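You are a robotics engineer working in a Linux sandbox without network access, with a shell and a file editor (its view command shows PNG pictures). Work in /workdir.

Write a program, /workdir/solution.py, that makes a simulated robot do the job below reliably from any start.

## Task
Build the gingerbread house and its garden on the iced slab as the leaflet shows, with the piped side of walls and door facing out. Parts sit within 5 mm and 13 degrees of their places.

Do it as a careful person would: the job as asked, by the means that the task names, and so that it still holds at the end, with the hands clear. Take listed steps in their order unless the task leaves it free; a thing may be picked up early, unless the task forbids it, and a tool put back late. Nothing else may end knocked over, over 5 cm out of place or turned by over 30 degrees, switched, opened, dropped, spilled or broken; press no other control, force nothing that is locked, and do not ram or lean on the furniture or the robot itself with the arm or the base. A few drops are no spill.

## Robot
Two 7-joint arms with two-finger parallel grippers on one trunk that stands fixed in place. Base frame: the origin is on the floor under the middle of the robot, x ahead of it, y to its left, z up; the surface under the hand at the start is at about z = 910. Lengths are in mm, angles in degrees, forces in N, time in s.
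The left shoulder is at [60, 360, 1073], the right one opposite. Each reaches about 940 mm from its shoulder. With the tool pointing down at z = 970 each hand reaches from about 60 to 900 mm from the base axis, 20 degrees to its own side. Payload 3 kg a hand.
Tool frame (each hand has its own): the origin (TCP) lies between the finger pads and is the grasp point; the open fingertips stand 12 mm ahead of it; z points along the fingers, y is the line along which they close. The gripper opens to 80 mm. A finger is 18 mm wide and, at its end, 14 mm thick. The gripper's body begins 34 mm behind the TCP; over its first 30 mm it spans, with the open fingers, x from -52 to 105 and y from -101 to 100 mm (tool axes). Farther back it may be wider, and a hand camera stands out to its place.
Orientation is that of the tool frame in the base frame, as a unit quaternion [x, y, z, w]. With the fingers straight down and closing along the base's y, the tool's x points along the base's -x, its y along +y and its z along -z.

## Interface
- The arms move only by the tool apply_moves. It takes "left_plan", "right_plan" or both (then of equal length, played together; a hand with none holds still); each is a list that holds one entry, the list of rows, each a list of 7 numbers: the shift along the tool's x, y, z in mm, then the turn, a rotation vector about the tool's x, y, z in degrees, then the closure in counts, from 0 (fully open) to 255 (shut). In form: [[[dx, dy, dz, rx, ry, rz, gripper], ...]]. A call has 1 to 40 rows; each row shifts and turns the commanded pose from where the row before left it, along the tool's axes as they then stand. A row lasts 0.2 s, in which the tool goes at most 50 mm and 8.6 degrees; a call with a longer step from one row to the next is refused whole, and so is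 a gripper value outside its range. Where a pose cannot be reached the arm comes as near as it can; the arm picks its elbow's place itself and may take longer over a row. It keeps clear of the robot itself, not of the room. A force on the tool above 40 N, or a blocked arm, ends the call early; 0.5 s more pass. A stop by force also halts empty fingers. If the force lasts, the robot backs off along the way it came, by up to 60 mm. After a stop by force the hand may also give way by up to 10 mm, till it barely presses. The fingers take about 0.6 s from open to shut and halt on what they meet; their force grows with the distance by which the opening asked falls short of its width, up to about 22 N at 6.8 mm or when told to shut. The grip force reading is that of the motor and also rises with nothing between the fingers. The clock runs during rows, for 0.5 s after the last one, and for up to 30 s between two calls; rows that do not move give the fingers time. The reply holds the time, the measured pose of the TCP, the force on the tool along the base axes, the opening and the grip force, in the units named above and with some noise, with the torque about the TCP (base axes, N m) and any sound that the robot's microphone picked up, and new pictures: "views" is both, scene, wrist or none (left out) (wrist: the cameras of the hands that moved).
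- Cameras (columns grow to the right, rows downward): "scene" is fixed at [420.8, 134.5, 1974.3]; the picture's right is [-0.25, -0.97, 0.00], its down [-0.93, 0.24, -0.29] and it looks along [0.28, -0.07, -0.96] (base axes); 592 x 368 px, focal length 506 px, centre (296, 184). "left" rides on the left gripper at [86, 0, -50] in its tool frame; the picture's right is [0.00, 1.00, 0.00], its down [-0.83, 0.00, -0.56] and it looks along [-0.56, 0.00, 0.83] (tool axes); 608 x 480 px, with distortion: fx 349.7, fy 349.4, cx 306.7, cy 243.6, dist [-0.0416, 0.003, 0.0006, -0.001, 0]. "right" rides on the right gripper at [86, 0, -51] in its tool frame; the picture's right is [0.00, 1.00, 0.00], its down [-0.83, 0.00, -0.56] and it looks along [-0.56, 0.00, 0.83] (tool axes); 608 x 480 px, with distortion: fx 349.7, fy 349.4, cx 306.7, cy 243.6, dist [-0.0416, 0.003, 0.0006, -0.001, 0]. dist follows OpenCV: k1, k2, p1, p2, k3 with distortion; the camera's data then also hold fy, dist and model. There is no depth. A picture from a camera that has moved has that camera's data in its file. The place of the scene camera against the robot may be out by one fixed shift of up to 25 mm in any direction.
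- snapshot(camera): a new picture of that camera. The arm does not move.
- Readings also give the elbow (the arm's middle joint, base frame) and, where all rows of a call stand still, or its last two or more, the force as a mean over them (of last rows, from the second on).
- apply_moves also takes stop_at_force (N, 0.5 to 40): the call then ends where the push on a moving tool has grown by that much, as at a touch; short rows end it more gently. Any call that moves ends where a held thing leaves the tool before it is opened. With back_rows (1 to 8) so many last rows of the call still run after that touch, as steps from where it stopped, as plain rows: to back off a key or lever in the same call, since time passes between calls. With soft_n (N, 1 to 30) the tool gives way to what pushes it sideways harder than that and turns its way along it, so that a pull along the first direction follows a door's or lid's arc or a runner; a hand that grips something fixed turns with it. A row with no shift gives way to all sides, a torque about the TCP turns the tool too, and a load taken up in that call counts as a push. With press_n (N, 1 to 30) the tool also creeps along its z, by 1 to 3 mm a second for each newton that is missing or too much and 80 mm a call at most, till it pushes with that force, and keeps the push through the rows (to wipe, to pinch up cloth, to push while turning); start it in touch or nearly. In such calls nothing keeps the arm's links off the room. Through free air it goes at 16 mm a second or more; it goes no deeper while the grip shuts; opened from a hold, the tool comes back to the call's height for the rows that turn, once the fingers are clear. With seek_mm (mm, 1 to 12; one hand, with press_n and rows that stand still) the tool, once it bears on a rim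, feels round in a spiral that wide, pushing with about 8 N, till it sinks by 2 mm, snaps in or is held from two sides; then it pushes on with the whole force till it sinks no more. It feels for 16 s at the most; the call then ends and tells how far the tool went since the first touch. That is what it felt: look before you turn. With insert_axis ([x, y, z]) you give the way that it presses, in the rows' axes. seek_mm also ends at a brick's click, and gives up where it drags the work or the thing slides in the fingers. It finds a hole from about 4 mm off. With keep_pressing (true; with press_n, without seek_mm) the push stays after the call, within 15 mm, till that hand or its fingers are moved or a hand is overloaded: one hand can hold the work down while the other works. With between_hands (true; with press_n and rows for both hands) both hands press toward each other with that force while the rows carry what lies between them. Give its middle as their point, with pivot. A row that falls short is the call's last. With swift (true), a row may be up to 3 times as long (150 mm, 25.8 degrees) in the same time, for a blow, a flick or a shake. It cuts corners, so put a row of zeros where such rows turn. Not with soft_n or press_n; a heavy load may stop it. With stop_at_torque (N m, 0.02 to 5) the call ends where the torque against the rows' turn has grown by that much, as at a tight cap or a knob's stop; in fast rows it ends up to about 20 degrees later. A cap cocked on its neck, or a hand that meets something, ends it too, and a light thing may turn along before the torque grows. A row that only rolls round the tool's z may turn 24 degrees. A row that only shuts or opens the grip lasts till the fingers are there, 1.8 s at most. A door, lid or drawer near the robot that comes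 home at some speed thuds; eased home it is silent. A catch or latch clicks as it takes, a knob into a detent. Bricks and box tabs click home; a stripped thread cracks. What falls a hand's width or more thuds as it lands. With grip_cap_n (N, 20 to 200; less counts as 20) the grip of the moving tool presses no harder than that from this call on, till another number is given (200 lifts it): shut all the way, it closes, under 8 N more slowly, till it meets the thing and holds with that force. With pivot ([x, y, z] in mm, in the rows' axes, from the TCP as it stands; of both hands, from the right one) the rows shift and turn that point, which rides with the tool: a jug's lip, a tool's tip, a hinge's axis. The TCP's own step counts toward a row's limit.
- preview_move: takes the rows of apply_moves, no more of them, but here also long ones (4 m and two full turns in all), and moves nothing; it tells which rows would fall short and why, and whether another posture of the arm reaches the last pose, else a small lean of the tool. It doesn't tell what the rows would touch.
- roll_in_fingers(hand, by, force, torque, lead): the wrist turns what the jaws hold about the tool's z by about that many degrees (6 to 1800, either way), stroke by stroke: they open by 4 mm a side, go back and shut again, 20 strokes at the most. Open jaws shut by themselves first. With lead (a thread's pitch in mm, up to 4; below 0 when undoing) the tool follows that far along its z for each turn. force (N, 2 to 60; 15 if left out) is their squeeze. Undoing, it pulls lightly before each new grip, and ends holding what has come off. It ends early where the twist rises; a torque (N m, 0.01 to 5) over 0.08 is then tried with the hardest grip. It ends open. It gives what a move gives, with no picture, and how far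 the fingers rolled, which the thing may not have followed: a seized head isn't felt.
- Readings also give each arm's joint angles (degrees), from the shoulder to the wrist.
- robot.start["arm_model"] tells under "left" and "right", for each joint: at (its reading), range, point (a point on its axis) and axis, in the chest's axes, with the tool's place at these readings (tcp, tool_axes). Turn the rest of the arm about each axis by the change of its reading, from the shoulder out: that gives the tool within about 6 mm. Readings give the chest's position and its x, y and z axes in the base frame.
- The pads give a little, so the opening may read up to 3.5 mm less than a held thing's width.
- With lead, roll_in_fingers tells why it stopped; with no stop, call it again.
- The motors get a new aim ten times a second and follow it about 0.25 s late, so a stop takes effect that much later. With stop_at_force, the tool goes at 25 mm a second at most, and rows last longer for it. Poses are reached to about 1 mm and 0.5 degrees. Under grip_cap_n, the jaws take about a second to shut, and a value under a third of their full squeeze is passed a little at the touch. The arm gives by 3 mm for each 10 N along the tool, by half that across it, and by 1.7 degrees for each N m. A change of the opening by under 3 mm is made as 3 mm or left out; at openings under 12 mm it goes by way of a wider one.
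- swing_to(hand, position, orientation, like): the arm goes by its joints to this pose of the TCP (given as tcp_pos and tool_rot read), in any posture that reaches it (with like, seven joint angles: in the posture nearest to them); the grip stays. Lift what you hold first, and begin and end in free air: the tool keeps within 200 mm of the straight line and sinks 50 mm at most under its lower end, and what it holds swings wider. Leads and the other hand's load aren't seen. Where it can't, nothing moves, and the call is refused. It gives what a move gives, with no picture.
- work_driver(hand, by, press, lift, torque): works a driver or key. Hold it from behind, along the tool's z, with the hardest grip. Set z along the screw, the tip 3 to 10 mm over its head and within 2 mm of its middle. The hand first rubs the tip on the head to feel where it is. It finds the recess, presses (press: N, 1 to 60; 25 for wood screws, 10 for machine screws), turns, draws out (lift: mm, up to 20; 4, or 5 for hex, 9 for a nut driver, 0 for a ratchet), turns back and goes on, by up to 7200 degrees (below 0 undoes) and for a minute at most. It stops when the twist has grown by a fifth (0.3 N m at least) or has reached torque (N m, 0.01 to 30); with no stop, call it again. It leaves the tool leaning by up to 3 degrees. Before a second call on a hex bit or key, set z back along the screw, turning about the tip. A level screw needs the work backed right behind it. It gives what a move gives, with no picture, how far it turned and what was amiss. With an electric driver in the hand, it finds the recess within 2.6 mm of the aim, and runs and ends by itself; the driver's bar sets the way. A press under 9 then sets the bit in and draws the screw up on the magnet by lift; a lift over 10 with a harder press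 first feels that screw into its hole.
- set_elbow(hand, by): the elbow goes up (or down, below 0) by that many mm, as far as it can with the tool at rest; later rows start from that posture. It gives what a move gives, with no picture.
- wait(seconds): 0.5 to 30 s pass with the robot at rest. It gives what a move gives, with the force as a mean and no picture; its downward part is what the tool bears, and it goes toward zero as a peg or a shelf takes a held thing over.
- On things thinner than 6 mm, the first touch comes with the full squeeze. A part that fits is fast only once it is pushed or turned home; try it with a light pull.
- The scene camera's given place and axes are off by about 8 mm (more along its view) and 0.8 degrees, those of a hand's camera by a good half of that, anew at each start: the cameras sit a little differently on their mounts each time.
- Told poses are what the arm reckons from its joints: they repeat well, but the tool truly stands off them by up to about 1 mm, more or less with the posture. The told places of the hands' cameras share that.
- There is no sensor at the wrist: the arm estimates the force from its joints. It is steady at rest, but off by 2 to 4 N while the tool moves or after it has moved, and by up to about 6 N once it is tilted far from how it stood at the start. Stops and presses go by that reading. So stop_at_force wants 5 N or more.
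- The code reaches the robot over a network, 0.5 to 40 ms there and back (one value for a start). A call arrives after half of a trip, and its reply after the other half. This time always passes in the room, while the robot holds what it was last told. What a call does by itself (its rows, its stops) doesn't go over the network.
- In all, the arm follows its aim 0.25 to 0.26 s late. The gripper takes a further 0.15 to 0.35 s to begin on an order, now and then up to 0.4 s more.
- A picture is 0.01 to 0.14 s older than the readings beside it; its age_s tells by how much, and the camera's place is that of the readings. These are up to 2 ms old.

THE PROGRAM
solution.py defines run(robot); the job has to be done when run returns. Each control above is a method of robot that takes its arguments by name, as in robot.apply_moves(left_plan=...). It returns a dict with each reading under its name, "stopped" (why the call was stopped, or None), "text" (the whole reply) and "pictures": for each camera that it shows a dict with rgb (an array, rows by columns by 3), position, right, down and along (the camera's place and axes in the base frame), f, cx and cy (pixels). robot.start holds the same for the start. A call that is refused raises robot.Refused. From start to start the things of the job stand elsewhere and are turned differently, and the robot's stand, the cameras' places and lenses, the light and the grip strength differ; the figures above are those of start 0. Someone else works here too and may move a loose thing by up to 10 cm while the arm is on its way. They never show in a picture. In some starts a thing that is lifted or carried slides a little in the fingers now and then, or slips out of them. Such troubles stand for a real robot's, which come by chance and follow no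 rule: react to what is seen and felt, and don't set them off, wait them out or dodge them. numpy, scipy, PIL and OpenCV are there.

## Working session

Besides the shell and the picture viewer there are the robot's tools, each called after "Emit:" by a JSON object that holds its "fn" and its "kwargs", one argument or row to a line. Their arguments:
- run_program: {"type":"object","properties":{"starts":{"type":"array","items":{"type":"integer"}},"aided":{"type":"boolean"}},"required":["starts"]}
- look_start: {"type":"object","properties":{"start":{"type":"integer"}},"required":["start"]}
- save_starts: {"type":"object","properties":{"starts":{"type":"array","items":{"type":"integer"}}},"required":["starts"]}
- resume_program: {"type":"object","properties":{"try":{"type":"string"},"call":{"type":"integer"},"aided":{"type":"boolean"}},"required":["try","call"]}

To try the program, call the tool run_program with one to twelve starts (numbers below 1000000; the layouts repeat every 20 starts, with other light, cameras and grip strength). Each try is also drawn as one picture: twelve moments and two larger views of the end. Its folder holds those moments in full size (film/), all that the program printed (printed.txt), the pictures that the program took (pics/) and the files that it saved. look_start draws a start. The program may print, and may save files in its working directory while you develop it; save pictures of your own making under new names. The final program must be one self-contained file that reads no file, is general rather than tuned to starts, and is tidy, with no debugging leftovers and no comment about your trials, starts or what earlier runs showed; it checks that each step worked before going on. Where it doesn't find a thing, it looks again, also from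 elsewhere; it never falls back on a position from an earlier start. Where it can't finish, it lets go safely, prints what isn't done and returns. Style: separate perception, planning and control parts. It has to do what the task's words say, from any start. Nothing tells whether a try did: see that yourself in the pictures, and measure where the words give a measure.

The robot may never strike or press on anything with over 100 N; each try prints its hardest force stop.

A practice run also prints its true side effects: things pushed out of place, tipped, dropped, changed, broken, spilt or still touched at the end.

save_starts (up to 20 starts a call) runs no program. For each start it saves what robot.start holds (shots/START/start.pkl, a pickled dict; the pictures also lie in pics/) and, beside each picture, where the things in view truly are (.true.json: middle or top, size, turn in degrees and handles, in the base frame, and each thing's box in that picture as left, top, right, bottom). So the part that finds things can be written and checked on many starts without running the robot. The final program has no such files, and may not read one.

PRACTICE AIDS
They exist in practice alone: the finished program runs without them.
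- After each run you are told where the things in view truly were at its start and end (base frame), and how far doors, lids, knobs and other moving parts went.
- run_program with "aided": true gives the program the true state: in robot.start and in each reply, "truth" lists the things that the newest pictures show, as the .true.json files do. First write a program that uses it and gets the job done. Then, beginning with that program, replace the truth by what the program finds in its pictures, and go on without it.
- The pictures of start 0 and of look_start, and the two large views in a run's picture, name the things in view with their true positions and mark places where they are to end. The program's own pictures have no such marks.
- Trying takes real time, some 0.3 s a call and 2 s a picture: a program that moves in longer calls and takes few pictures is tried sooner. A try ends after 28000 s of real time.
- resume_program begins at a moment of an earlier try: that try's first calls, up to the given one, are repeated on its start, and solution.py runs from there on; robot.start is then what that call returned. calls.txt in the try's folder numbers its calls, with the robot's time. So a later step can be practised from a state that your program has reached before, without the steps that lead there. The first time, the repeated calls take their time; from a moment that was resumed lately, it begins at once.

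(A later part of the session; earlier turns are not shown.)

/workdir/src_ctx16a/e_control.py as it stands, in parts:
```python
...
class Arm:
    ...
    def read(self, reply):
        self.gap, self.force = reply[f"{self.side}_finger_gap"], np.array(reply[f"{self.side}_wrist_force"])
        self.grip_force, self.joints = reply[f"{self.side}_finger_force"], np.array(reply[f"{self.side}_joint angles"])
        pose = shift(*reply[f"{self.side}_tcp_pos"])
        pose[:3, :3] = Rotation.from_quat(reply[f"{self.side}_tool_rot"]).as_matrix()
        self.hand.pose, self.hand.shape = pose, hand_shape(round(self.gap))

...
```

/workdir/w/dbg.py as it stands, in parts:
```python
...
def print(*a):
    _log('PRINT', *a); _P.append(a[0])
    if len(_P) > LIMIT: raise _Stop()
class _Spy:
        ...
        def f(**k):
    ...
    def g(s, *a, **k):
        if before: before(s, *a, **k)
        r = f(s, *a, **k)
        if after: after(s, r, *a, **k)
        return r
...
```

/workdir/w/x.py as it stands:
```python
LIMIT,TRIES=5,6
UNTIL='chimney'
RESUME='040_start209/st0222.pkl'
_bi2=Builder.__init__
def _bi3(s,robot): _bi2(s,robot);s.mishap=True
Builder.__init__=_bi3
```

```bash
cd /workdir; cat src/f_finding.py
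```

```text
# --------------------------------------------------------------------------------------------
# Perception with the arms: finding things and measuring where they are
# --------------------------------------------------------------------------------------------

LIKELY, SURE = 0.6, 0.75


def yaws(limit, step, around=0.0):
    return [turn(z=around + angle) for angle in np.arange(-limit, limit + 0.1, step)]


def different_looking(turns, kind, tolerance):
    """Those of the orientations in which a sort of part does not look as in an earlier one."""
    kept = np.zeros((0, 4, 4))
    for orientation in turns:
        if (np.abs(orientation @ kind.symmetries - kept[:, None])[..., :3].max((2, 3)) > tolerance).all():
            kept = np.concatenate([kept, [orientation]])
    return kept


@functools.cache
def lying_turns(kind):
    """For each way that a part can lie, its orientations at all headings."""
    step = 7.5 if kind.shape.radius > 50 else 15 if kind.shape.radius > 20 else 30
    return [(rest, different_looking(spins(round(360 / step)) @ rest, kind, 0.05)) for rest in kind.rests]


def confusions(kind):
    """The moves after which a sort of part looks much the same: turned over, or one band farther along."""
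    if kind in (STICKS, WAFERS):
        return [shift(z=-11), shift(z=11)]
    flips = different_looking([turn(), turn(x=180), turn(y=180), turn(z=180)], kind, 0.05)[1:]
    return [about(kind.shape.middle, flip) for flip in flips]


@functools.cache
def pinched(kind, grip):
    """The shape of a sort of part in a grip, which presses it together by about three per cent."""
    line, middle = grip.pose[:3, 1], grip.pose[:3, 3]
    return Shape([(colour, corners - 0.028 * np.outer((corners - middle) @ line, line))
                  for colour, corners in kind.shape.pieces], kind.shape.bevel)


def distinct(candidates):
    """Of scored poses, best first, those that do not lie where a better one does."""
    kept = []
    for score, pose in candidates:
        if all(np.linalg.norm((pose - other)[:2, 3]) > 70 for _, other in kept):
            kept.append((score, pose))
    return kept


def misfit(part, pose):
    """How far a part is from a pose, in mm and degrees, allowing for its symmetries."""
    errors = inverse(pose) @ part.pose @ part.kind.symmetries
    angles = np.degrees(Rotation.from_matrix(errors[:, :3, :3]).magnitude())
    error, middle = errors[angles.argmin()], part.shape.middle
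    angle = angle_between(error[:3, 2], UP) if part.kind.round else angles.min()
    return np.linalg.norm(apply(error, middle) - middle), angle


def seated(part, slab):
    distance, angle = misfit(part, slab.pose @ part.seat)
    return distance < 3.5 and angle < max(9, 250 / part.shape.radius)


def leaning(part, slab):
    """Whether a part's foot is in its slot, as it should be, while its top has tipped to one side."""
    seat = slab.pose @ part.seat
    return np.linalg.norm((part.pose - seat)[:3, 3]) < 6 and misfit(part, seat)[1] < 25 and seat[2, 2] > 0.99


def sunk(world, part, pose):
    """How deep a part at a pose would lie in the table, or in a tray apart from its slots."""
    points = apply(pose, part.shape.cloud[::3])
    depths = [TABLE - points[:, 2].min()]
    for tray in filter(lambda tray: tray.known, world.trays):
        inside = apply(inverse(tray.pose), points)
        inside = inside[tray.shape.distance(inside) < 0]
        for shape, place in world.slots(tray):
            inside = inside[shape.distance(apply(inverse(place), inside)) > 5]
        depths.append(-tray.shape.distance(inside).min(initial=0))
    return max(depths)


class Finder:
    """Keeps the world's poses up to date from the hand cameras."""

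    TILES = box((480, 700, 920), range(-550, 551, 220), (0,))

    def __init__(self, rig):
        self.rig, self.world = rig, rig.world

    def survey(self):
        """Calibrates both cameras on the slab and finds the trays and all loose parts."""
        rig, world = self.rig, self.world
        first = [rig.shot(arm, rig.robot.start["pictures"][arm.side]) for arm in rig.arms]
        self.find_slab(first)
        world.backdrop.pose = world.slab.pose
        shots = self.calibrate(rig.left, first[0]) + self.calibrate(rig.right, first[1])
        fit([Unknown(world.slab, [3, 3, 0, 0, 0, 1], world.slab.pose)], shots, [world.slab], (2.5, 2), calibrate=True)
        rack_shots = self.find_tray(world.rack, rig.left, apply(world.slab.pose, (-60, 330, 0)))
        self.tell_gables_apart(rack_shots)
        shots += first + rack_shots + self.find_tray(world.board, rig.right, apply(world.slab.pose, (-60, -300, 0)))
        for part in world.parts:
            found = [] if part.known else self.candidates(part, shots, self.TILES, 115)
            if found and found[0][0] > 0.7:
                part.pose = found[0][1]
        rig.lowest = TABLE + 50

    def find_slab(self, shots):
        """Finds the slab's pattern of slots in the given pictures, or else in new ones."""
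        slab, height = self.world.slab, TABLE + SLAB_HEIGHT / 2
        guess = slab.middle if slab.known else np.array([700.0, 0.0, height])
        others = [thing for thing in self.world.scene(slab) if thing.carrier is not slab]
        lookouts = itertools.product(((0, 0, 0), (0, 200, 0), (0, -200, 0), (-150, 0, 0)), self.rig.idle_arms())
        for step, arm in [(None, None), *lookouts]:
            if arm:
                shots = [self.rig.look_at(arm, guess + step, 380, 0, 65)]
            centre = np.r_[guess[:2], height]
            slab.pose = sweep(SLAB, "dark", Clues(shots, others), centre, yaws(40, 2), 240, cell=2.5)[0][1]
            if fit([Unknown(slab, [20, 20, 0, 0, 0, 5], slab.pose)], shots, self.world.scene(), (10, 6, 4, 3)) > 0.4:
                return
        raise Setback("the slab is not to be seen")

    def follow(self, tray, shots):
        """Updates a tray's pose from pictures that should show it, or else finds it anew. Returns how far it moved."""
        before = tray.pose
        if fit([Unknown(tray, [3, 3, 0, 0, 0, 1.5], before)], shots, self.world.scene(), (6, 3, 2)) < 0.6:
            tray.pose = before
            if tray is self.world.slab:
                self.find_slab(shots)
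            else:
                self.refind(tray, self.rig.nearer_arm(tray.middle))
        return stride(before, tray.pose)

    def calibrate(self, arm, first):
        """Learns how a camera sits on its hand from views all round the slab, and its white from the icing."""
        slab = self.world.slab
        for _ in range(3):
            middle = apply(slab.pose, (-42, 0, 0))
            shots = [self.rig.look_at(arm, middle, 290, *side) for side in ((-90, 62), (0, 38), (0, 80), (90, 62))]
            unknown = Unknown(slab, [10, 10, 0, 0, 0, 3], slab.pose)
            fit([unknown], [first, *shots], [slab], (12, 8, 4, 2.5, 2), calibrate=True)
            if all(match.matched >= 0.6 * match.expected for match in unknown.matches):
                break
            first, arm.camera.mount.value = shots[-1], np.zeros(6)
            self.find_slab([first])
        else:
            raise Setback(f"the {arm.side} camera's pictures of the slab do not agree")
        icing = apply(slab.pose, box(range(-160, 80, 10), range(-125, 130, 10), (0,)))
        white = np.median(np.vstack([sample(shot.rgb, pixels[None, shot.shows(pixels)])[0]
                                     for shot in shots for pixels in [shot.project(icing)]]), 0)
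        arm.camera.gains = np.float32(white.mean() / white)
        return shots

    def find_tray(self, tray, arm, guess):
        """Finds the rack or the board, first by its wood and then exactly by its parts. Returns the pictures."""
        world = self.world
        parts = world.load(tray) if tray.known else [p for p in world.parts if p.tray is tray and p.home is not None]
        places = [part.local if tray.known else part.home for part in parts]
        pieces = [(colour, apply(place, corners))
                  for part, place in zip(parts, places) for colour, corners in part.shape.pieces]
        laden = Thing(tray.name, Shape(tray.shape.pieces + pieces), ("wood", "brown", "green"))
        others = [thing for thing in world.scene(tray) if thing.carrier is not tray]
        centre, shots = np.r_[guess[:2], TABLE + resting_height(tray.shape, turn())], []
        for azimuth in (0, -50, 50, 0):
            shots.append(self.rig.look_at(arm, centre, 330, azimuth, 70))
            clues = Clues(shots[-1:], others)
            laden.pose = sweep(tray.shape, "wood", clues, centre, yaws(36, 3), 180, cell=3, rim=15)[0][1]
            centre = apply(laden.pose, tray.shape.middle)
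            shots.append(self.rig.look_at(arm, centre, 300, azimuth + 40 * np.sign(arm.shoulder[1]), 55))
            if fit([Unknown(laden, [10, 10, 0, 0, 0, 4])], shots[-2:], others, (14, 8, 4, 3)) > 0.4:
                laden.colours = ("brown", "green", "piping")
                fit([Unknown(laden, [3, 3, 0, 0, 0, 1])], shots[-2:], others, (6, 4, 3))
                tray.pose = laden.pose
                for part, place in zip(parts, places):
                    part.carrier, part.local = tray, place
                return shots
        raise Setback(f"the {tray.name} is not to be seen")

    def refind(self, tray, arm):
        """Updates the pose of the slab, the rack or the board."""
        if tray is self.world.slab:
            self.follow(tray, [self.rig.look_at(arm, tray.middle, 300, 0, 65)])
        else:
            self.find_tray(tray, arm, tray.middle)

    def tell_gables_apart(self, shots):
        """Swaps the gables' places in the rack if the star shows on the one that was taken for the plain one."""
        plain, starred = self.world.parts[:2]
        patch = box((-4,), range(-6, 7, 2), range(62, 77, 2))
        piping = [np.mean([sample(shot.cue("piping"), shot.project(apply(wall.pose, patch))[None])
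                           for shot in shots[-2:]]) for wall in (plain, starred)]
        if piping[0] > piping[1] + 0.15:
            plain.local, starred.local = starred.local, plain.local

    def candidates(self, part, shots, centres, radius):
        """Scored poses of a part, lying in any way near the centres, best first."""
        clues, found = Clues(shots, self.world.scene(part)), []
        for centre, (rest, turns) in itertools.product(centres, lying_turns(part.kind)):
            middle = np.r_[centre[:2], TABLE + resting_height(part.shape, rest) + 10]
            found += sweep(part.shape, part.colours[0], clues, middle, turns, radius, (-10, -4, 2, 8))[:3]
        return sorted(found, key=lambda result: -result[0])

    def tumbled(self, part, shots, centre):
        """The likeliest poses of a part near a centre, where it may lean on something in any way."""
        clues, colour, found = Clues(shots, self.world.scene(part)), part.colours[0], []
        turns = different_looking(ANY_TURNS, part.kind, 0.15)
        coarse = sweep(part.shape, colour, clues, centre, turns, 45, range(-20, 41, 10), cell=2.5)
        for pose in itertools.islice((pose for _, pose in coarse if sunk(self.world, part, pose) < 9), 15):
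            nearby = [turn(*step) @ pose for step in box(*[(-8, 0, 8)] * 3)]
            middle = apply(pose, part.shape.middle)
            found.append(sweep(part.shape, colour, clues, middle, nearby, 9, range(-8, 9, 4))[0])
        return [pose for _, pose in sorted(found, key=lambda result: -result[0])[:8]]

    def tried(self, part, shots, guess):
        """Fits a part from a guessed pose. It counts for less where it would lie in something solid."""
        part.pose = guess
        unknown = Unknown(part, [6, 6, 4, 4, 4, 8])
        fit([unknown], shots, self.world.scene(), (10, 6, 3, 2))
        unknown.expected *= 1 + max(sunk(self.world, part, part.pose) - 2.5, 0) / 4
        return unknown

    def recognise(self, part, shots, guesses):
        """Fits guessed poses, and those that look much like the best. Returns the support of the one it takes."""
        best = max((self.tried(part, shots, guess) for guess in guesses), key=lambda unknown: unknown.merit)
        for _ in range(3):
            rival = max((self.tried(part, shots, best.pose @ move) for move in confusions(part.kind)),
                        key=lambda unknown: unknown.merit)
            if rival.merit < best.merit + 5:
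                break
            best = rival
        part.pose = best.pose
        return best.support

    def close_ups(self, part, sides):
        point, arm = part.middle, self.rig.nearer_arm(part.middle)
        return [self.rig.look_at(arm, point, 190, *side) for side in sides]

    def glance(self, part):
        """Returns two close pictures of a part, if they show it about where it is thought to be."""
        thought, point, shots = part.pose, part.middle, self.close_ups(part, ((-40, 55), (40, 55)))
        support = self.recognise(part, shots, [thought])
        near, unmoved = np.linalg.norm(part.middle - point) < 6, stride(thought, part.pose) < 12
        if (near and support > SURE) or (unmoved and support > LIKELY):
            return shots
        part.pose = thought
        return None

    def inspect(self, part):
        """Returns three close pictures of a part, if they show it lying in any way near where it is thought to be."""
        thought, point, shots = part.pose, part.middle, self.close_ups(part, ((-40, 55), (40, 55), (0, 85)))
        lying = self.candidates(part, shots, [point], 50)
        tipped = thought @ spins(8) @ turn(y=12) @ inverse(spins(8))
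        support = self.recognise(part, shots, [thought, *tipped, *[pose for _, pose in lying[:7]]])
        if support <= SURE and lying[0][0] > 0.5:
            guesses = self.tumbled(part, shots, apply(lying[0][1], part.shape.middle))
            support = self.recognise(part, shots, [part.pose, *guesses])
        if support > LIKELY and part.middle[2] > TABLE:
            if np.linalg.norm(part.middle - point) > 15:
                part.put_on(None)
            return shots
        part.pose = thought
        return None

    def locate(self, part):
        """Finds out exactly where a part is, searching if need be. Returns the pictures that show it."""
        shots = part.carrier and self.glance(part)
        if part.carrier and not shots:
            self.refind(part.carrier, self.rig.nearer_arm(part.carrier.middle))
        return shots or (part.known and self.inspect(part)) or self.search(part)

    def search(self, part):
        """Looks over the table for a part, beginning where it was last."""
        start = (part if part.known else part.tray).middle
        spots = [np.r_[start[:2], TABLE + 15], *sorted(box((560, 800), (-420, -140, 140, 420), (TABLE + 15,)),
                                                     key=lambda spot: np.linalg.norm(spot - start))]
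        for spot in spots:
            part.forget()
            arm = self.rig.nearer_arm(spot)
            shots = [self.rig.look_at(arm, spot, 320, *side) for side in ((-45, 60), (0, 80), (45, 60))]
            for score, pose in distinct(self.candidates(part, shots, spot + box((-90, 90), (-90, 90), (0,)), 95))[:2]:
                part.pose = pose
                found = score > 0.5 and np.linalg.norm(part.middle - arm.shoulder) < 920 and self.inspect(part)
                if found:
                    return found
        part.forget()
        raise Setback("it is nowhere to be seen")

    def confirm(self, part, shots, shot):
        """Refines a part's pose with one more picture, which must still show it there."""
        unknown = Unknown(part, [3, 3, 3, 3, 3, 5])
        fit([unknown], [*shots, shot], self.world.scene(), (5, 3, 2))
        latest = [match for match in unknown.matches if match.shot is shot]
        if sum(match.matched for match in latest) < 0.4 * sum(match.expected for match in latest):
            raise Setback("it is no longer where it was")

    def measure(self, part, grip, holder, watcher, doubt):
        """Measures a held part against the slab, with the holder's camera and the other one.

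        The pads leave it free only to slide and turn between them, by about doubt mm and degrees;
        a larger slide is believed only if it explains much more. Returns whether the part was seen.
        """
        shots, slab, scene = [self.rig.shot(watcher), self.rig.shot(holder)], self.world.slab, self.world.scene()
        before = twist(untwist(part.local @ grip.pose) * [1, 0, 1, 0, 1, 0]) @ inverse(grip.pose)
        slides = [twist([x, 0, z, 0, angle, 0]) @ before for x, z, angle in box((0, -8, 8), (0, 8), (0, -15, 15))]
        slab_before, part.shape, best = slab.pose, pinched(part.kind, grip), None
        for guess in [before, *slides, inverse(grip.pose)]:
            part.local, slab.pose = guess, slab_before
            if best:
                doubt = 3.0
                fit([Unknown(part, [8, 0, 8, 0, 15, 0], holder.pose)], shots[:1], scene, (12, 8, 4))
            held = Unknown(part, [doubt, 0.5, doubt, 0.6, 1.5 * doubt, 0.6], holder.pose)
            ground = Unknown(slab, [1, 1, 0, 0, 0, 0.3], slab.pose)
            support = fit([held, ground], shots, scene, (8, 4, 2.5, 2))
            possible = apply(inverse(slab.pose) @ part.pose, part.shape.corners)[:, 2].min() > -SLOT_DEPTH - 3
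            if not best or (possible and support > LIKELY and held.matched > 1.15 * best[0].matched + 8):
                best = held, ground
            if best[0].support > SURE or best[0].expected - best[0].matched < 15:
                break
        (held, ground), part.shape = best, part.kind.shape
        part.local, slab.pose = before, slab_before
        if ground.refuted:
            raise Setback("the slab is no longer where it was")
        if not held.refuted:
            part.pose, slab.pose = held.pose, ground.pose
        return not held.refuted

    def in_place(self, part, shots):
        """Whether pictures agree that a part, which is thought to sit in its place on the slab, does so."""
        slab = self.world.slab
        part.carrier, part.local = None, slab.pose @ part.seat
        unknown = Unknown(part, [2, 2, 2, 4, 4, 4])
        fit([unknown, Unknown(slab, [1, 1, 0, 0, 0, 0.3], slab.pose)], shots, self.world.scene(), (6, 4, 2.5, 2))
        part.put_on(slab)
        if unknown.refuted:
            part.local = part.seat
        return not unknown.refuted and seated(part, slab)
```

```bash
cd /workdir; cat w/dbg.py; cat w/nat.py; cat w/build.sh; cat w/sub.py; cat w/rdrop.py
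```

```text
# ---- debugging aids
import pickle as _pk, time as _time, traceback as _tb
np.set_printoptions(precision=2, suppress=True, linewidth=200)
_N = dict(call=0, shot=0, truth={}, part=None)
_F = open('log.txt', 'w')
def _log(*a): _F.write(' '.join([f"[{_N['call']} {_time.process_time():.0f}s]", *map(str, a)]) + '\n'); _F.flush()
_print = print
_P = []
class _Stop(Exception): pass
LIMIT, RESUME, DROPS, UNTIL, SKIP, TRIES, FROM = 9, None, {}, None, (), 4, None
def print(*a):
    _log('PRINT', *a); _P.append(a[0])
    if len(_P) > LIMIT: raise _Stop()
class _Spy:
    def __init__(s, r): s.r = r; s.start = r.start; s.Refused = r.Refused; s.last = r.start
    def __getattr__(s, n):
        def f(**k):
            _N['call'] += 1
            rep = getattr(s.r, n)(**k)
            if rep.get('truth'): _N['truth'] = rep['truth']
            if n != 'snapshot':
                s.last = rep
                t = [l[:260] for l in rep.get('text', '').split('\n') if l and not l.startswith(('left_', 'right_', 'chest', 't:', 'left joints allow', 'right joints allow', 'stops so far', 'truth'))]
                if t: _log('   TEXT', t)
            return rep
        return f
_rig_init = Rig.__init__
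def _ri(s, robot, world): _rig_init(s, _Spy(robot), world); _N['rig'] = s
Rig.__init__ = _ri
_shot = Rig.shot
def _sh(s, arm, picture=None):
    picture = picture or s.robot.snapshot(camera=arm.side)["pictures"][arm.side]
    shot = _shot(s, arm, picture); _N['shot'] += 1; shot.n = _N['shot']
    w = s.world
    _pk.dump(dict(jpg=cv2.imencode('.jpg', np.asarray(picture['rgb']), [cv2.IMWRITE_JPEG_QUALITY, 97, cv2.IMWRITE_JPEG_SAMPLING_FACTOR, cv2.IMWRITE_JPEG_SAMPLING_FACTOR_444])[1],
        picture={k: v for k, v in picture.items() if k != 'rgb'}, side=arm.side, call=_N['call'], truth=_N['truth'],
        hands=[(a.gap, a.pose) for a in s.arms], mounts=[(a.camera.mount.value, a.camera.gains) for a in s.arms],
        world={t.name: (t.pose, t.carrier.name if t.carrier else None) for t in w.scene() + [w.backdrop] if t.known}), open(f's{shot.n:03d}.pkl', 'wb'))
    return shot
Rig.shot = _sh
_fit = fit
def fit(unknowns, shots, scene, *a, **k):
    r = _fit(unknowns, shots, scene, *a, **k)
    if not _N.get('quiet'): _log('  fit', [getattr(s, 'n', 0) for s in shots], *[f'{u.thing.name} ' + '+'.join(f'{sum(m.matched for m in u.matches if m.shot is s)}/{sum(m.expected for m in u.matches if m.shot is s)}' for s in shots) + f' d{u.offset.value}' for u in unknowns])
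    else: _N['quiet'].append(f'{unknowns[0].matched}/{unknowns[0].expected}')
    return r
def _true(part):
    T = _N['truth']; T = T.get('things', []) if isinstance(T, dict) else T
    T = [t for t in T if 'centre' in t and part.name.split()[-1] in t['name']]
    if not T or not part.known: return ''
    t = min(T, key=lambda t: np.linalg.norm(t['centre'] - part.middle))
    return f"belief-truth {part.middle - t['centre']} size {t.get('size')}"
def _wrap(cls, name, after=None, before=None):
    f = getattr(cls, name)
    def g(s, *a, **k):
        if before: before(s, *a, **k)
        r = f(s, *a, **k)
        if after: after(s, r, *a, **k)
        return r
    setattr(cls, name, g)
def _q(s, r, part, shots, guesses):
    q = _N.pop('quiet'); _log('  recognise', [x.n for x in shots], part.name, f'{r:.2f}', *q[1:], part.middle, 'x', part.pose[:3, 0], 'z', part.pose[:3, 2], _true(part))
_wrap(Finder, 'recognise', _q, lambda s, *a: _N.__setitem__('quiet', ['']))
_wrap(Carry, 'measure', lambda s, r, *a: _log('  measured', untwist(inverse(s.world.slab.pose @ s.goal) @ s.part.pose) if hasattr(s, 'goal') else '', 'in hand', untwist(s.part.local @ s.grip.pose), _true(s.part)))
_wrap(Finder, 'in_place', lambda s, r, part, shots: _log('  IN PLACE', part.name, r, np.array(misfit(part, s.world.slab.pose @ part.seat)), apply(part.local, part.shape.middle) - apply(part.seat, part.shape.middle), _true(part)))
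_wrap(Arm, 'feel_way', lambda s, r, *a, **k: _log('  feel', s.side, f'short {r:.1f}', s.force))
_wrap(Arm, 'play', lambda s, r, poses, **k: _M.write(f"{_N['call']} {s.side} {len(poses)} {untwist(inverse(poses[-1]) @ s.pose) if poses else None} {s.pose[:3, 3]} {s.force} {s.gap} {s.rig.robot.last[s.side + '_finger_force']} {s.joints.round().astype(int)} {str(r)[:30] if r else ''}\n"))
_M = open('moves.txt', 'w', buffering=1)
_wrap(Arm, 'press', lambda s, r, *a, **k: _log('  press', s.side, s.force, s.pose[:3, 3]))
_wrap(Arm, 'set_opening', lambda s, r, gap: gap != 80 and _log('  opening', s.side, gap, s.gap, s.rig.robot.last[s.side + '_finger_force']))
_wrap(Builder, 'plan', lambda s, t, part, target: _log('  plan', part.name, *([f'| {h.arm.side} g{h.grip.cost:.1f} c{h.cost:.1f} gap{h.gap} at{h.grip.pose[:3, 3]} z{h.tool[:3, 2]}' for h in t] if t else ['NONE'])))
_wrap(Arm, 'holds', lambda s, r, *a: (not r or s.grip_force < 5) and _log('  holds', s.side, r, a, s.gap, s.grip_force))
_wrap(Slider, 'relocate', lambda s, r, move: _log('  slid', s.tray.name, move, s.moved, heading(s.tray.pose[:3, 0])))
_persist = persist
def _things(w): return [w.slab, w.rack, w.board, w.backdrop, *w.parts]
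def _save(what):
    b = _N['builder']; _N['step'] = _N.get('step', 0) + 1
    _pk.dump(dict(what=what, call=_N['call'], shot=_N['shot'], world={t.name: (t.local, t.carrier.name if t.carrier else None) for t in _things(b.world)},
        arms=[(a.camera.mount.value, a.camera.gains, a.closure) for a in b.rig.arms], moved=b.slab.moved, mishap=b.mishap,
        start={k: b.rig.robot.start[k] for k in ('arm_model', 'chest position')}), open(f"st{_N['call']:04d}.pkl", 'wb'))
def persist(what, attempts, step, *a):
    if attempts < 6: return _persist(what, attempts, step, *a)
    if UNTIL and UNTIL in what: raise _Stop()
    if any(k in what for k in SKIP): return True
    def logged(*a): _log('=====', what); _save(what); step(*a)
    if not _persist(what, TRIES, logged, *a): print('FAILED', what); _N['builder'].mishap = False; _BAD.append(what)
    return True
_BAD = []
_review = Builder.review
Builder.review = lambda s, parts: _review(s, [p for p in parts if not any(p.name in w for w in _BAD) and not any(k in p.name for k in SKIP)])
_plan_shove = plan_shove
def plan_shove(arms, world, part):
    r = _plan_shove(arms, world, part); _log('  SHOVE', part.name, *((r[0].side, r[1][:3, 3], r[1][:3, 2], r[2], r[3]) if r else ['NONE'])); return r
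_binit, _steps = Builder.__init__, Builder.steps
def _bi(s, robot):
    _N['builder'] = s
    if not RESUME: return _binit(s, robot)
    d = _N['resumed'] = _pk.load(open('/workdir/runs/' + RESUME, 'rb'))
    for k, v in d['start'].items(): robot.start.setdefault(k, v)
    _binit(s, robot); _N['call'], _N['shot'] = d['call'], d['shot']; names = {t.name: t for t in _things(s.world)}
    for n, (p, c) in d['world'].items(): names[n].local, names[n].carrier = p, names.get(c)
    for a, (m, g, c) in zip(s.rig.arms, d['arms']): a.camera.mount.value, a.camera.gains, a.closure = m, g, c
    s.slab.moved, s.mishap, s.rig.lowest = d['moved'], d['mishap'], TABLE + 50
def _st(s):
    steps = _steps(s)
    return steps[[x[0] for x in steps].index(FROM or _N['resumed']['what']):] if RESUME else steps
Builder.__init__, Builder.steps = _bi, _st
_travel = Rig.travel
def _tr(s, arm, target):
    load = s.world.load(arm.hand)
    if load and load[0].name in DROPS:
        path = s.path_to(arm, target); far = np.r_[0, np.cumsum([stride(a, b) for a, b in itertools.pairwise(path)])]
        s.make_way(arm, path); arm.follow(path[:max(3, np.searchsorted(far, min(DROPS.pop(load[0].name), far[-1])))], 24)
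        _log('  DROP at', load[0].middle); arm.set_opening(80)
        raise Setback('forced drop')
    _travel(s, arm, target)
Rig.travel = _tr
_run = run
def run(robot):
    try: _run(robot)
    except _Stop: pass
    except Exception: _log(_tb.format_exc()); _print(_tb.format_exc()[-600:])
    _print(len(_P), 'prints;', *[p for p in _P if p.startswith('FAILED')], _P[-1:])
    _log('END', _N['rig'].robot.last.get('t'))
LIMIT,TRIES=25,6
#!/bin/bash
cd /workdir
cat src/[a-y]_*.py > solution.py
for x in "$@"; do cat w/$x.py >> solution.py; done
python -c "import ast;ast.parse(open('solution.py').read())" && wc -l solution.py
def sub(f,a,b):
    f='/workdir/src/'+f;s=open(f).read(); assert s.count(a)==1,(f,a,s.count(a)); open(f,'w').write(s.replace(a,b))
def between(f,a,b,new):
    f='/workdir/src/'+f;s=open(f).read(); assert s.count(a)==1,(f,a,s.count(a)); i=s.index(a);j=s.index(b,i+1) if b else len(s); open(f,'w').write(s[:i]+new+s[j:])
LIMIT,TRIES=40,3
_run2=run
def run(robot):
    rng=np.random.default_rng(int(abs(np.sum(robot.start['left_joint angles'])+np.sum(robot.start['right_tcp_pos']))*10)+int(np.asarray(robot.start['pictures']['left']['rgb']).sum()))
    names=[p.name for p in World().parts]
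    DROPS.update({names[rng.choice(k)]:int(rng.uniform(50,260)) for k in ([4,5,5],[6,7],[8],[9,10,10],[11,12,13],[14,15],[16,17])})
    _log('DROPS',DROPS)
    _run2(robot)
```

```bash
cd /workdir; cat > w/t60.py <<'EOF'
import glob,re,numpy as np,os
rows=[]
for d in sorted(glob.glob('/workdir/runs/0[2-4]*')):
    if not os.path.exists(d+'/log.txt') or not os.path.exists(d+'/moves.txt'): continue
    L=open(d+'/log.txt').read().splitlines()
    M={}
    for l in open(d+'/moves.txt'):
        m=re.match(r'(\d+) (\w+) (\d+) .*\] ([\d.]+) ([\d.]+) \[',l)
        if m: M[int(m[1])]=(m[2],float(m[4]),float(m[5]))
    step=''
    for l in L:
        if '=====' in l: step=l.split('===== ')[1]
        m=re.match(r'\[(\d+) .*opening (\w+) ([\d.]+) ([\d.]+) ([\d.]+)',l)
        if m and 'wafer' in step and 10<float(m[3])<13:
            c=int(m[1]); f=[];g=[]
            for k in range(c,c+30):
                if k in M and M[k][0]==m[2]:
                    if M[k][1]>14: break
                    f.append(M[k][2]);g.append(M[k][1])
            print(d[-12:],m[2],f'{float(m[3]):.1f}',f'gap {g[0] if g else 0} {np.mean(g):.2f}',f'F {np.mean(f):.2f} sd {np.std(f):.2f} n {len(f)}', f[:10])
EOF
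python w/t60.py 2>/dev/null | tail -90
```

```text
023_start122 right 12.3 gap 12.5 12.47 F 0.85 sd 0.14 n 12 [1.0, 0.9, 0.7, 0.7, 0.7, 0.8, 1.0, 0.8, 0.7, 1.1]
023_start122 right 12.3 gap 12.2 12.20 F 1.06 sd 0.32 n 22 [1.1, 1.2, 0.8, 1.1, 1.5, 0.9, 1.1, 1.5, 1.1, 1.0]
023_start131 right 12.3 gap 12.2 12.20 F 1.05 sd 0.24 n 12 [1.2, 1.2, 1.4, 1.3, 0.6, 1.1, 1.1, 1.2, 0.7, 1.1]
023_start131 left 12.3 gap 12.1 12.10 F 1.06 sd 0.31 n 23 [1.1, 0.8, 0.6, 0.9, 1.5, 0.8, 0.9, 1.4, 1.4, 1.3]
023_start139 right 12.3 gap 12.2 12.20 F 0.87 sd 0.34 n 23 [0.8, 0.7, 1.1, 1.3, 1.4, 0.9, 0.4, 0.3, 0.7, 0.7]
024_start121 right 12.3 gap 13.8 13.80 F 0.10 sd 0.06 n 5 [0.2, 0.1, 0.1, 0.1, 0.0]
024_start121 right 12.3 gap 12.3 12.30 F 0.77 sd 0.27 n 12 [1.2, 0.5, 0.3, 1.1, 0.4, 0.7, 0.9, 0.7, 1.0, 0.6]
024_start121 right 12.3 gap 12.3 12.30 F 1.10 sd 0.21 n 22 [1.3, 0.9, 0.8, 0.9, 1.2, 0.8, 1.5, 1.2, 1.4, 1.2]
024_start126 right 12.3 gap 11.2 11.20 F 4.10 sd 0.20 n 6 [4.0, 4.3, 4.4, 4.1, 3.8, 4.0]
024_start126 right 12.3 gap 12.4 12.40 F 1.08 sd 0.32 n 23 [1.1, 1.5, 1.3, 1.1, 1.0, 1.0, 0.7, 1.5, 0.8, 1.1]
024_start128 right 12.3 gap 12.6 12.60 F 0.65 sd 0.30 n 12 [0.8, 0.8, 1.0, 0.5, 0.9, 0.9, 0.1, 0.3, 0.8, 0.4]
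024_start128 left 12.3 gap 14.0 14.00 F 0.12 sd 0.04 n 5 [0.2, 0.1, 0.1, 0.1, 0.1]
024_start128 left 12.3 gap 12.2 12.20 F 1.14 sd 0.27 n 22 [1.1, 0.8, 1.4, 0.6, 1.4, 1.2, 1.3, 0.9, 1.0, 0.8]
027_start123 right 12.3 gap 12.3 12.31 F 0.83 sd 0.29 n 23 [0.9, 0.8, 1.0, 0.7, 1.4, 0.6, 1.2, 1.2, 0.9, 0.8]
027_start134 right 12.3 gap 11.1 11.10 F 3.93 sd 0.20 n 19 [4.4, 4.0, 4.1, 4.1, 3.8, 4.0, 3.8, 3.6, 3.9, 3.8]
027_start135 right 12.3 gap 12.5 12.50 F 0.58 sd 0.29 n 12 [0.4, 0.9, 0.2, 0.5, 0.8, 0.4, 0.8, 0.9, 0.0, 0.5]
027_start135 right 12.3 gap 12.4 12.40 F 0.88 sd 0.31 n 22 [0.7, 1.3, 1.1, 0.5, 0.8, 0.7, 0.7, 1.0, 0.7, 0.6]
027_start136 right 12.3 gap 11.0 11.00 F 3.56 sd 0.27 n 21 [3.7, 3.3, 3.5, 3.6, 3.8, 3.9, 3.3, 3.4, 3.6, 3.1]
028_start140 right 12.3 gap 12.2 12.20 F 1.22 sd 0.30 n 21 [1.7, 1.4, 1.1, 1.5, 1.2, 1.8, 1.2, 1.0, 1.2, 0.9]
028_start143 right 12.3 gap 12.6 12.56 F 1.41 sd 0.37 n 21 [1.2, 1.1, 1.3, 1.0, 1.6, 1.3, 2.3, 2.0, 0.9, 1.1]
028_start144 right 12.3 gap 10.9 10.90 F 4.40 sd 0.43 n 21 [3.6, 4.9, 4.2, 4.2, 4.9, 4.3, 4.4, 3.6, 4.9, 4.5]
028_start149 right 12.3 gap 12.1 12.10 F 0.92 sd 0.27 n 22 [0.6, 1.3, 0.6, 1.0, 1.2, 0.9, 0.9, 1.2, 0.5, 1.1]
028_start155 right 12.3 gap 12.6 12.60 F 0.63 sd 0.27 n 12 [0.6, 0.4, 0.6, 1.0, 0.5, 0.8, 1.2, 0.3, 0.4, 0.9]
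028_start155 right 12.3 gap 12.4 12.40 F 0.98 sd 0.32 n 23 [1.1, 1.0, 0.6, 1.3, 1.0, 0.4, 0.8, 1.2, 0.7, 1.2]
035_start130 right 12.3 gap 12.2 12.20 F 0.84 sd 0.34 n 21 [0.4, 0.5, 0.2, 1.0, 1.2, 0.5, 0.9, 0.9, 0.7, 1.0]
035_start132 right 12.3 gap 12.5 12.50 F 0.77 sd 0.36 n 22 [0.4, 1.0, 0.3, 0.6, 1.4, 1.1, 0.7, 1.1, 0.8, 0.1]
035_start137 right 12.3 gap 12.2 12.20 F 0.90 sd 0.24 n 23 [0.9, 0.8, 1.4, 0.6, 1.0, 1.1, 1.3, 0.6, 1.1, 1.1]
035_start145 right 12.3 gap 10.8 10.80 F 5.08 sd 0.33 n 6 [5.0, 5.4, 4.5, 5.5, 5.2, 4.9]
036_start150 right 12.3 gap 12.8 12.80 F 0.40 sd 0.24 n 5 [0.4, 0.1, 0.2, 0.5, 0.8]
036_start150 right 11.9 gap 12.1 12.10 F 1.09 sd 0.24 n 14 [1.3, 1.0, 0.9, 1.2, 1.3, 0.6, 1.1, 1.2, 0.8, 0.8]
036_start150 right 12.3 gap 12.1 12.10 F 1.04 sd 0.28 n 22 [1.1, 1.4, 1.2, 1.5, 0.8, 1.3, 0.6, 1.0, 1.3, 0.9]
036_start151 right 12.3 gap 12.4 12.40 F 0.98 sd 0.17 n 11 [0.7, 0.9, 1.1, 1.0, 1.0, 0.7, 1.2, 1.1, 1.1, 1.2]
036_start151 left 12.3 gap 12.4 12.46 F 0.32 sd 0.26 n 5 [0.1, 0.1, 0.8, 0.2, 0.4]
036_start151 left 11.6 gap 11.8 11.85 F 0.90 sd 0.12 n 11 [0.8, 0.9, 1.1, 0.7, 1.0, 0.8, 0.8, 0.8, 1.0, 1.0]
036_start151 right 12.3 gap 12.0 12.00 F 0.32 sd 0.21 n 5 [0.3, 0.6, 0.5, 0.0, 0.2]
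036_start151 right 11.1 gap 11.5 11.56 F 1.23 sd 0.22 n 12 [1.3, 1.1, 1.5, 1.1, 1.3, 0.7, 1.1, 1.6, 1.3, 1.3]
036_start151 left 12.3 gap 12.1 12.10 F 0.32 sd 0.25 n 5 [0.5, 0.0, 0.2, 0.7, 0.2]
036_start151 left 11.2 gap 11.6 11.52 F 1.34 sd 0.32 n 20 [1.0, 1.4, 1.3, 1.6, 1.2, 0.8, 1.9, 1.2, 1.4, 1.5]
036_start152 right 12.3 gap 11.1 11.10 F 4.06 sd 0.36 n 7 [4.4, 4.0, 3.7, 3.4, 4.2, 4.2, 4.5]
036_start152 right 12.3 gap 11.6 11.52 F 3.01 sd 0.34 n 21 [3.1, 3.4, 3.6, 3.3, 3.4, 2.7, 3.2, 2.6, 2.9, 3.5]
036_start152 right 12.3 gap 12.4 12.40 F 0.70 sd 0.25 n 21 [0.6, 0.1, 0.7, 0.7, 0.7, 0.6, 1.2, 0.9, 0.8, 0.9]
036_start153 right 12.3 gap 12.5 12.50 F 0.96 sd 0.35 n 15 [1.2, 1.1, 0.4, 1.3, 0.5, 1.1, 1.4, 0.4, 1.0, 1.3]
036_start153 right 12.3 gap 12.5 12.50 F 1.17 sd 0.40 n 23 [1.5, 1.0, 1.3, 1.6, 0.2, 1.0, 1.0, 1.2, 0.9, 1.5]
037_start154 right 12.3 gap 12.5 12.38 F 0.53 sd 0.41 n 20 [0.7, 1.2, 0.3, 0.6, 0.9, 0.4, 0.6, 1.3, 0.3, 0.7]
037_start154 right 12.3 gap 12.5 12.50 F 0.88 sd 0.38 n 23 [0.5, 0.5, 0.9, 0.9, 0.8, 0.2, 0.5, 0.0, 0.7, 1.0]
037_start156 right 12.3 gap 12.6 12.60 F 0.83 sd 0.26 n 21 [1.0, 0.5, 1.1, 0.7, 0.8, 0.6, 0.6, 0.7, 1.3, 1.0]
037_start162 right 12.3 gap 11.2 11.20 F 4.47 sd 0.21 n 6 [4.4, 4.4, 4.5, 4.9, 4.3, 4.3]
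037_start162 right 12.3 gap 11.2 11.20 F 4.34 sd 0.24 n 18 [4.6, 4.5, 4.7, 4.4, 4.2, 4.1, 4.1, 4.1, 4.3, 4.4]
037_start171 right 12.3 gap 12.7 12.70 F 1.13 sd 0.30 n 12 [0.9, 1.2, 1.6, 0.9, 1.0, 1.2, 1.2, 0.7, 1.8, 1.2]
037_start171 left 12.3 gap 12.1 12.10 F 1.14 sd 0.23 n 23 [1.0, 1.3, 1.1, 1.1, 1.2, 0.7, 1.6, 1.1, 0.6, 1.3]
038_start159 right 12.3 gap 12.2 12.20 F 1.21 sd 0.31 n 20 [1.4, 1.3, 0.8, 1.2, 1.1, 1.6, 1.1, 1.0, 1.6, 1.2]
038_start160 right 12.3 gap 12.2 12.41 F 0.78 sd 0.35 n 23 [0.5, 1.2, 0.8, 1.4, 1.1, 0.5, 1.0, 0.6, 1.1, 0.4]
038_start165 right 12.3 gap 12.6 12.60 F 0.83 sd 0.23 n 23 [0.2, 0.5, 0.6, 0.9, 0.7, 0.5, 1.1, 1.0, 1.0, 0.5]
038_start168 right 12.3 gap 12.6 12.68 F 0.46 sd 0.22 n 5 [0.6, 0.1, 0.7, 0.6, 0.3]
038_start168 right 11.8 gap 12.1 12.10 F 0.93 sd 0.27 n 12 [0.9, 0.8, 1.0, 0.8, 1.5, 0.9, 1.4, 0.9, 0.5, 1.0]
038_start168 left 12.3 gap 11.1 11.10 F 3.33 sd 0.24 n 20 [3.2, 3.4, 3.8, 3.4, 3.4, 3.5, 3.5, 3.3, 3.3, 3.4]
041_start201 right 12.3 gap 11.0 11.00 F 4.07 sd 0.19 n 7 [4.0, 4.2, 4.2, 3.9, 3.8, 4.4, 4.0]
047_start161 right 12.6 gap 12.8 12.80 F 0.44 sd 0.26 n 5 [0.8, 0.2, 0.1, 0.5, 0.6]
047_start161 right 12.3 gap 12.0 12.00 F 1.27 sd 0.30 n 12 [1.2, 0.9, 1.0, 1.3, 1.2, 1.4, 1.1, 0.7, 1.6, 1.5]
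047_start161 right 12.6 gap 12.4 12.40 F 0.75 sd 0.36 n 22 [0.2, 0.6, 1.2, 0.7, 1.2, 0.9, 0.7, 0.6, 0.5, 0.3]
047_start170 right 12.6 gap 12.9 12.90 F 0.36 sd 0.19 n 5 [0.2, 0.1, 0.4, 0.5, 0.6]
047_start170 right 12.3 gap 12.2 12.20 F 1.01 sd 0.34 n 23 [1.7, 1.3, 0.2, 0.4, 0.9, 0.8, 0.9, 1.1, 1.0, 0.8]
047_start172 right 12.6 gap 13.0 13.00 F 0.10 sd 0.00 n 5 [0.1, 0.1, 0.1, 0.1, 0.1]
047_start172 right 12.3 gap 12.4 12.25 F 1.12 sd 0.33 n 22 [1.1, 0.6, 1.5, 1.7, 1.0, 1.2, 1.3, 0.7, 1.1, 1.4]
047_start173 right 12.6 gap 12.8 12.80 F 0.06 sd 0.05 n 5 [0.0, 0.1, 0.0, 0.1, 0.1]
047_start173 right 12.3 gap 12.4 12.40 F 1.01 sd 0.25 n 21 [0.5, 0.9, 1.1, 1.2, 0.9, 0.9, 1.7, 1.0, 1.2, 1.2]
047_start174 right 12.6 gap 12.5 12.50 F 0.38 sd 0.30 n 15 [0.3, 0.3, 0.6, 0.5, 1.1, 0.3, 0.1, 0.4, 0.3, 1.0]
047_start191 right 12.6 gap 12.5 12.55 F 0.71 sd 0.18 n 12 [0.5, 0.4, 0.7, 0.6, 0.8, 0.7, 1.0, 0.6, 0.8, 0.8]
047_start191 left 12.6 gap 12.8 12.80 F 0.40 sd 0.23 n 5 [0.4, 0.3, 0.1, 0.4, 0.8]
047_start191 left 12.3 gap 12.2 12.20 F 1.21 sd 0.28 n 23 [1.5, 1.1, 1.1, 1.5, 0.9, 1.2, 1.5, 1.3, 0.7, 1.3]
```

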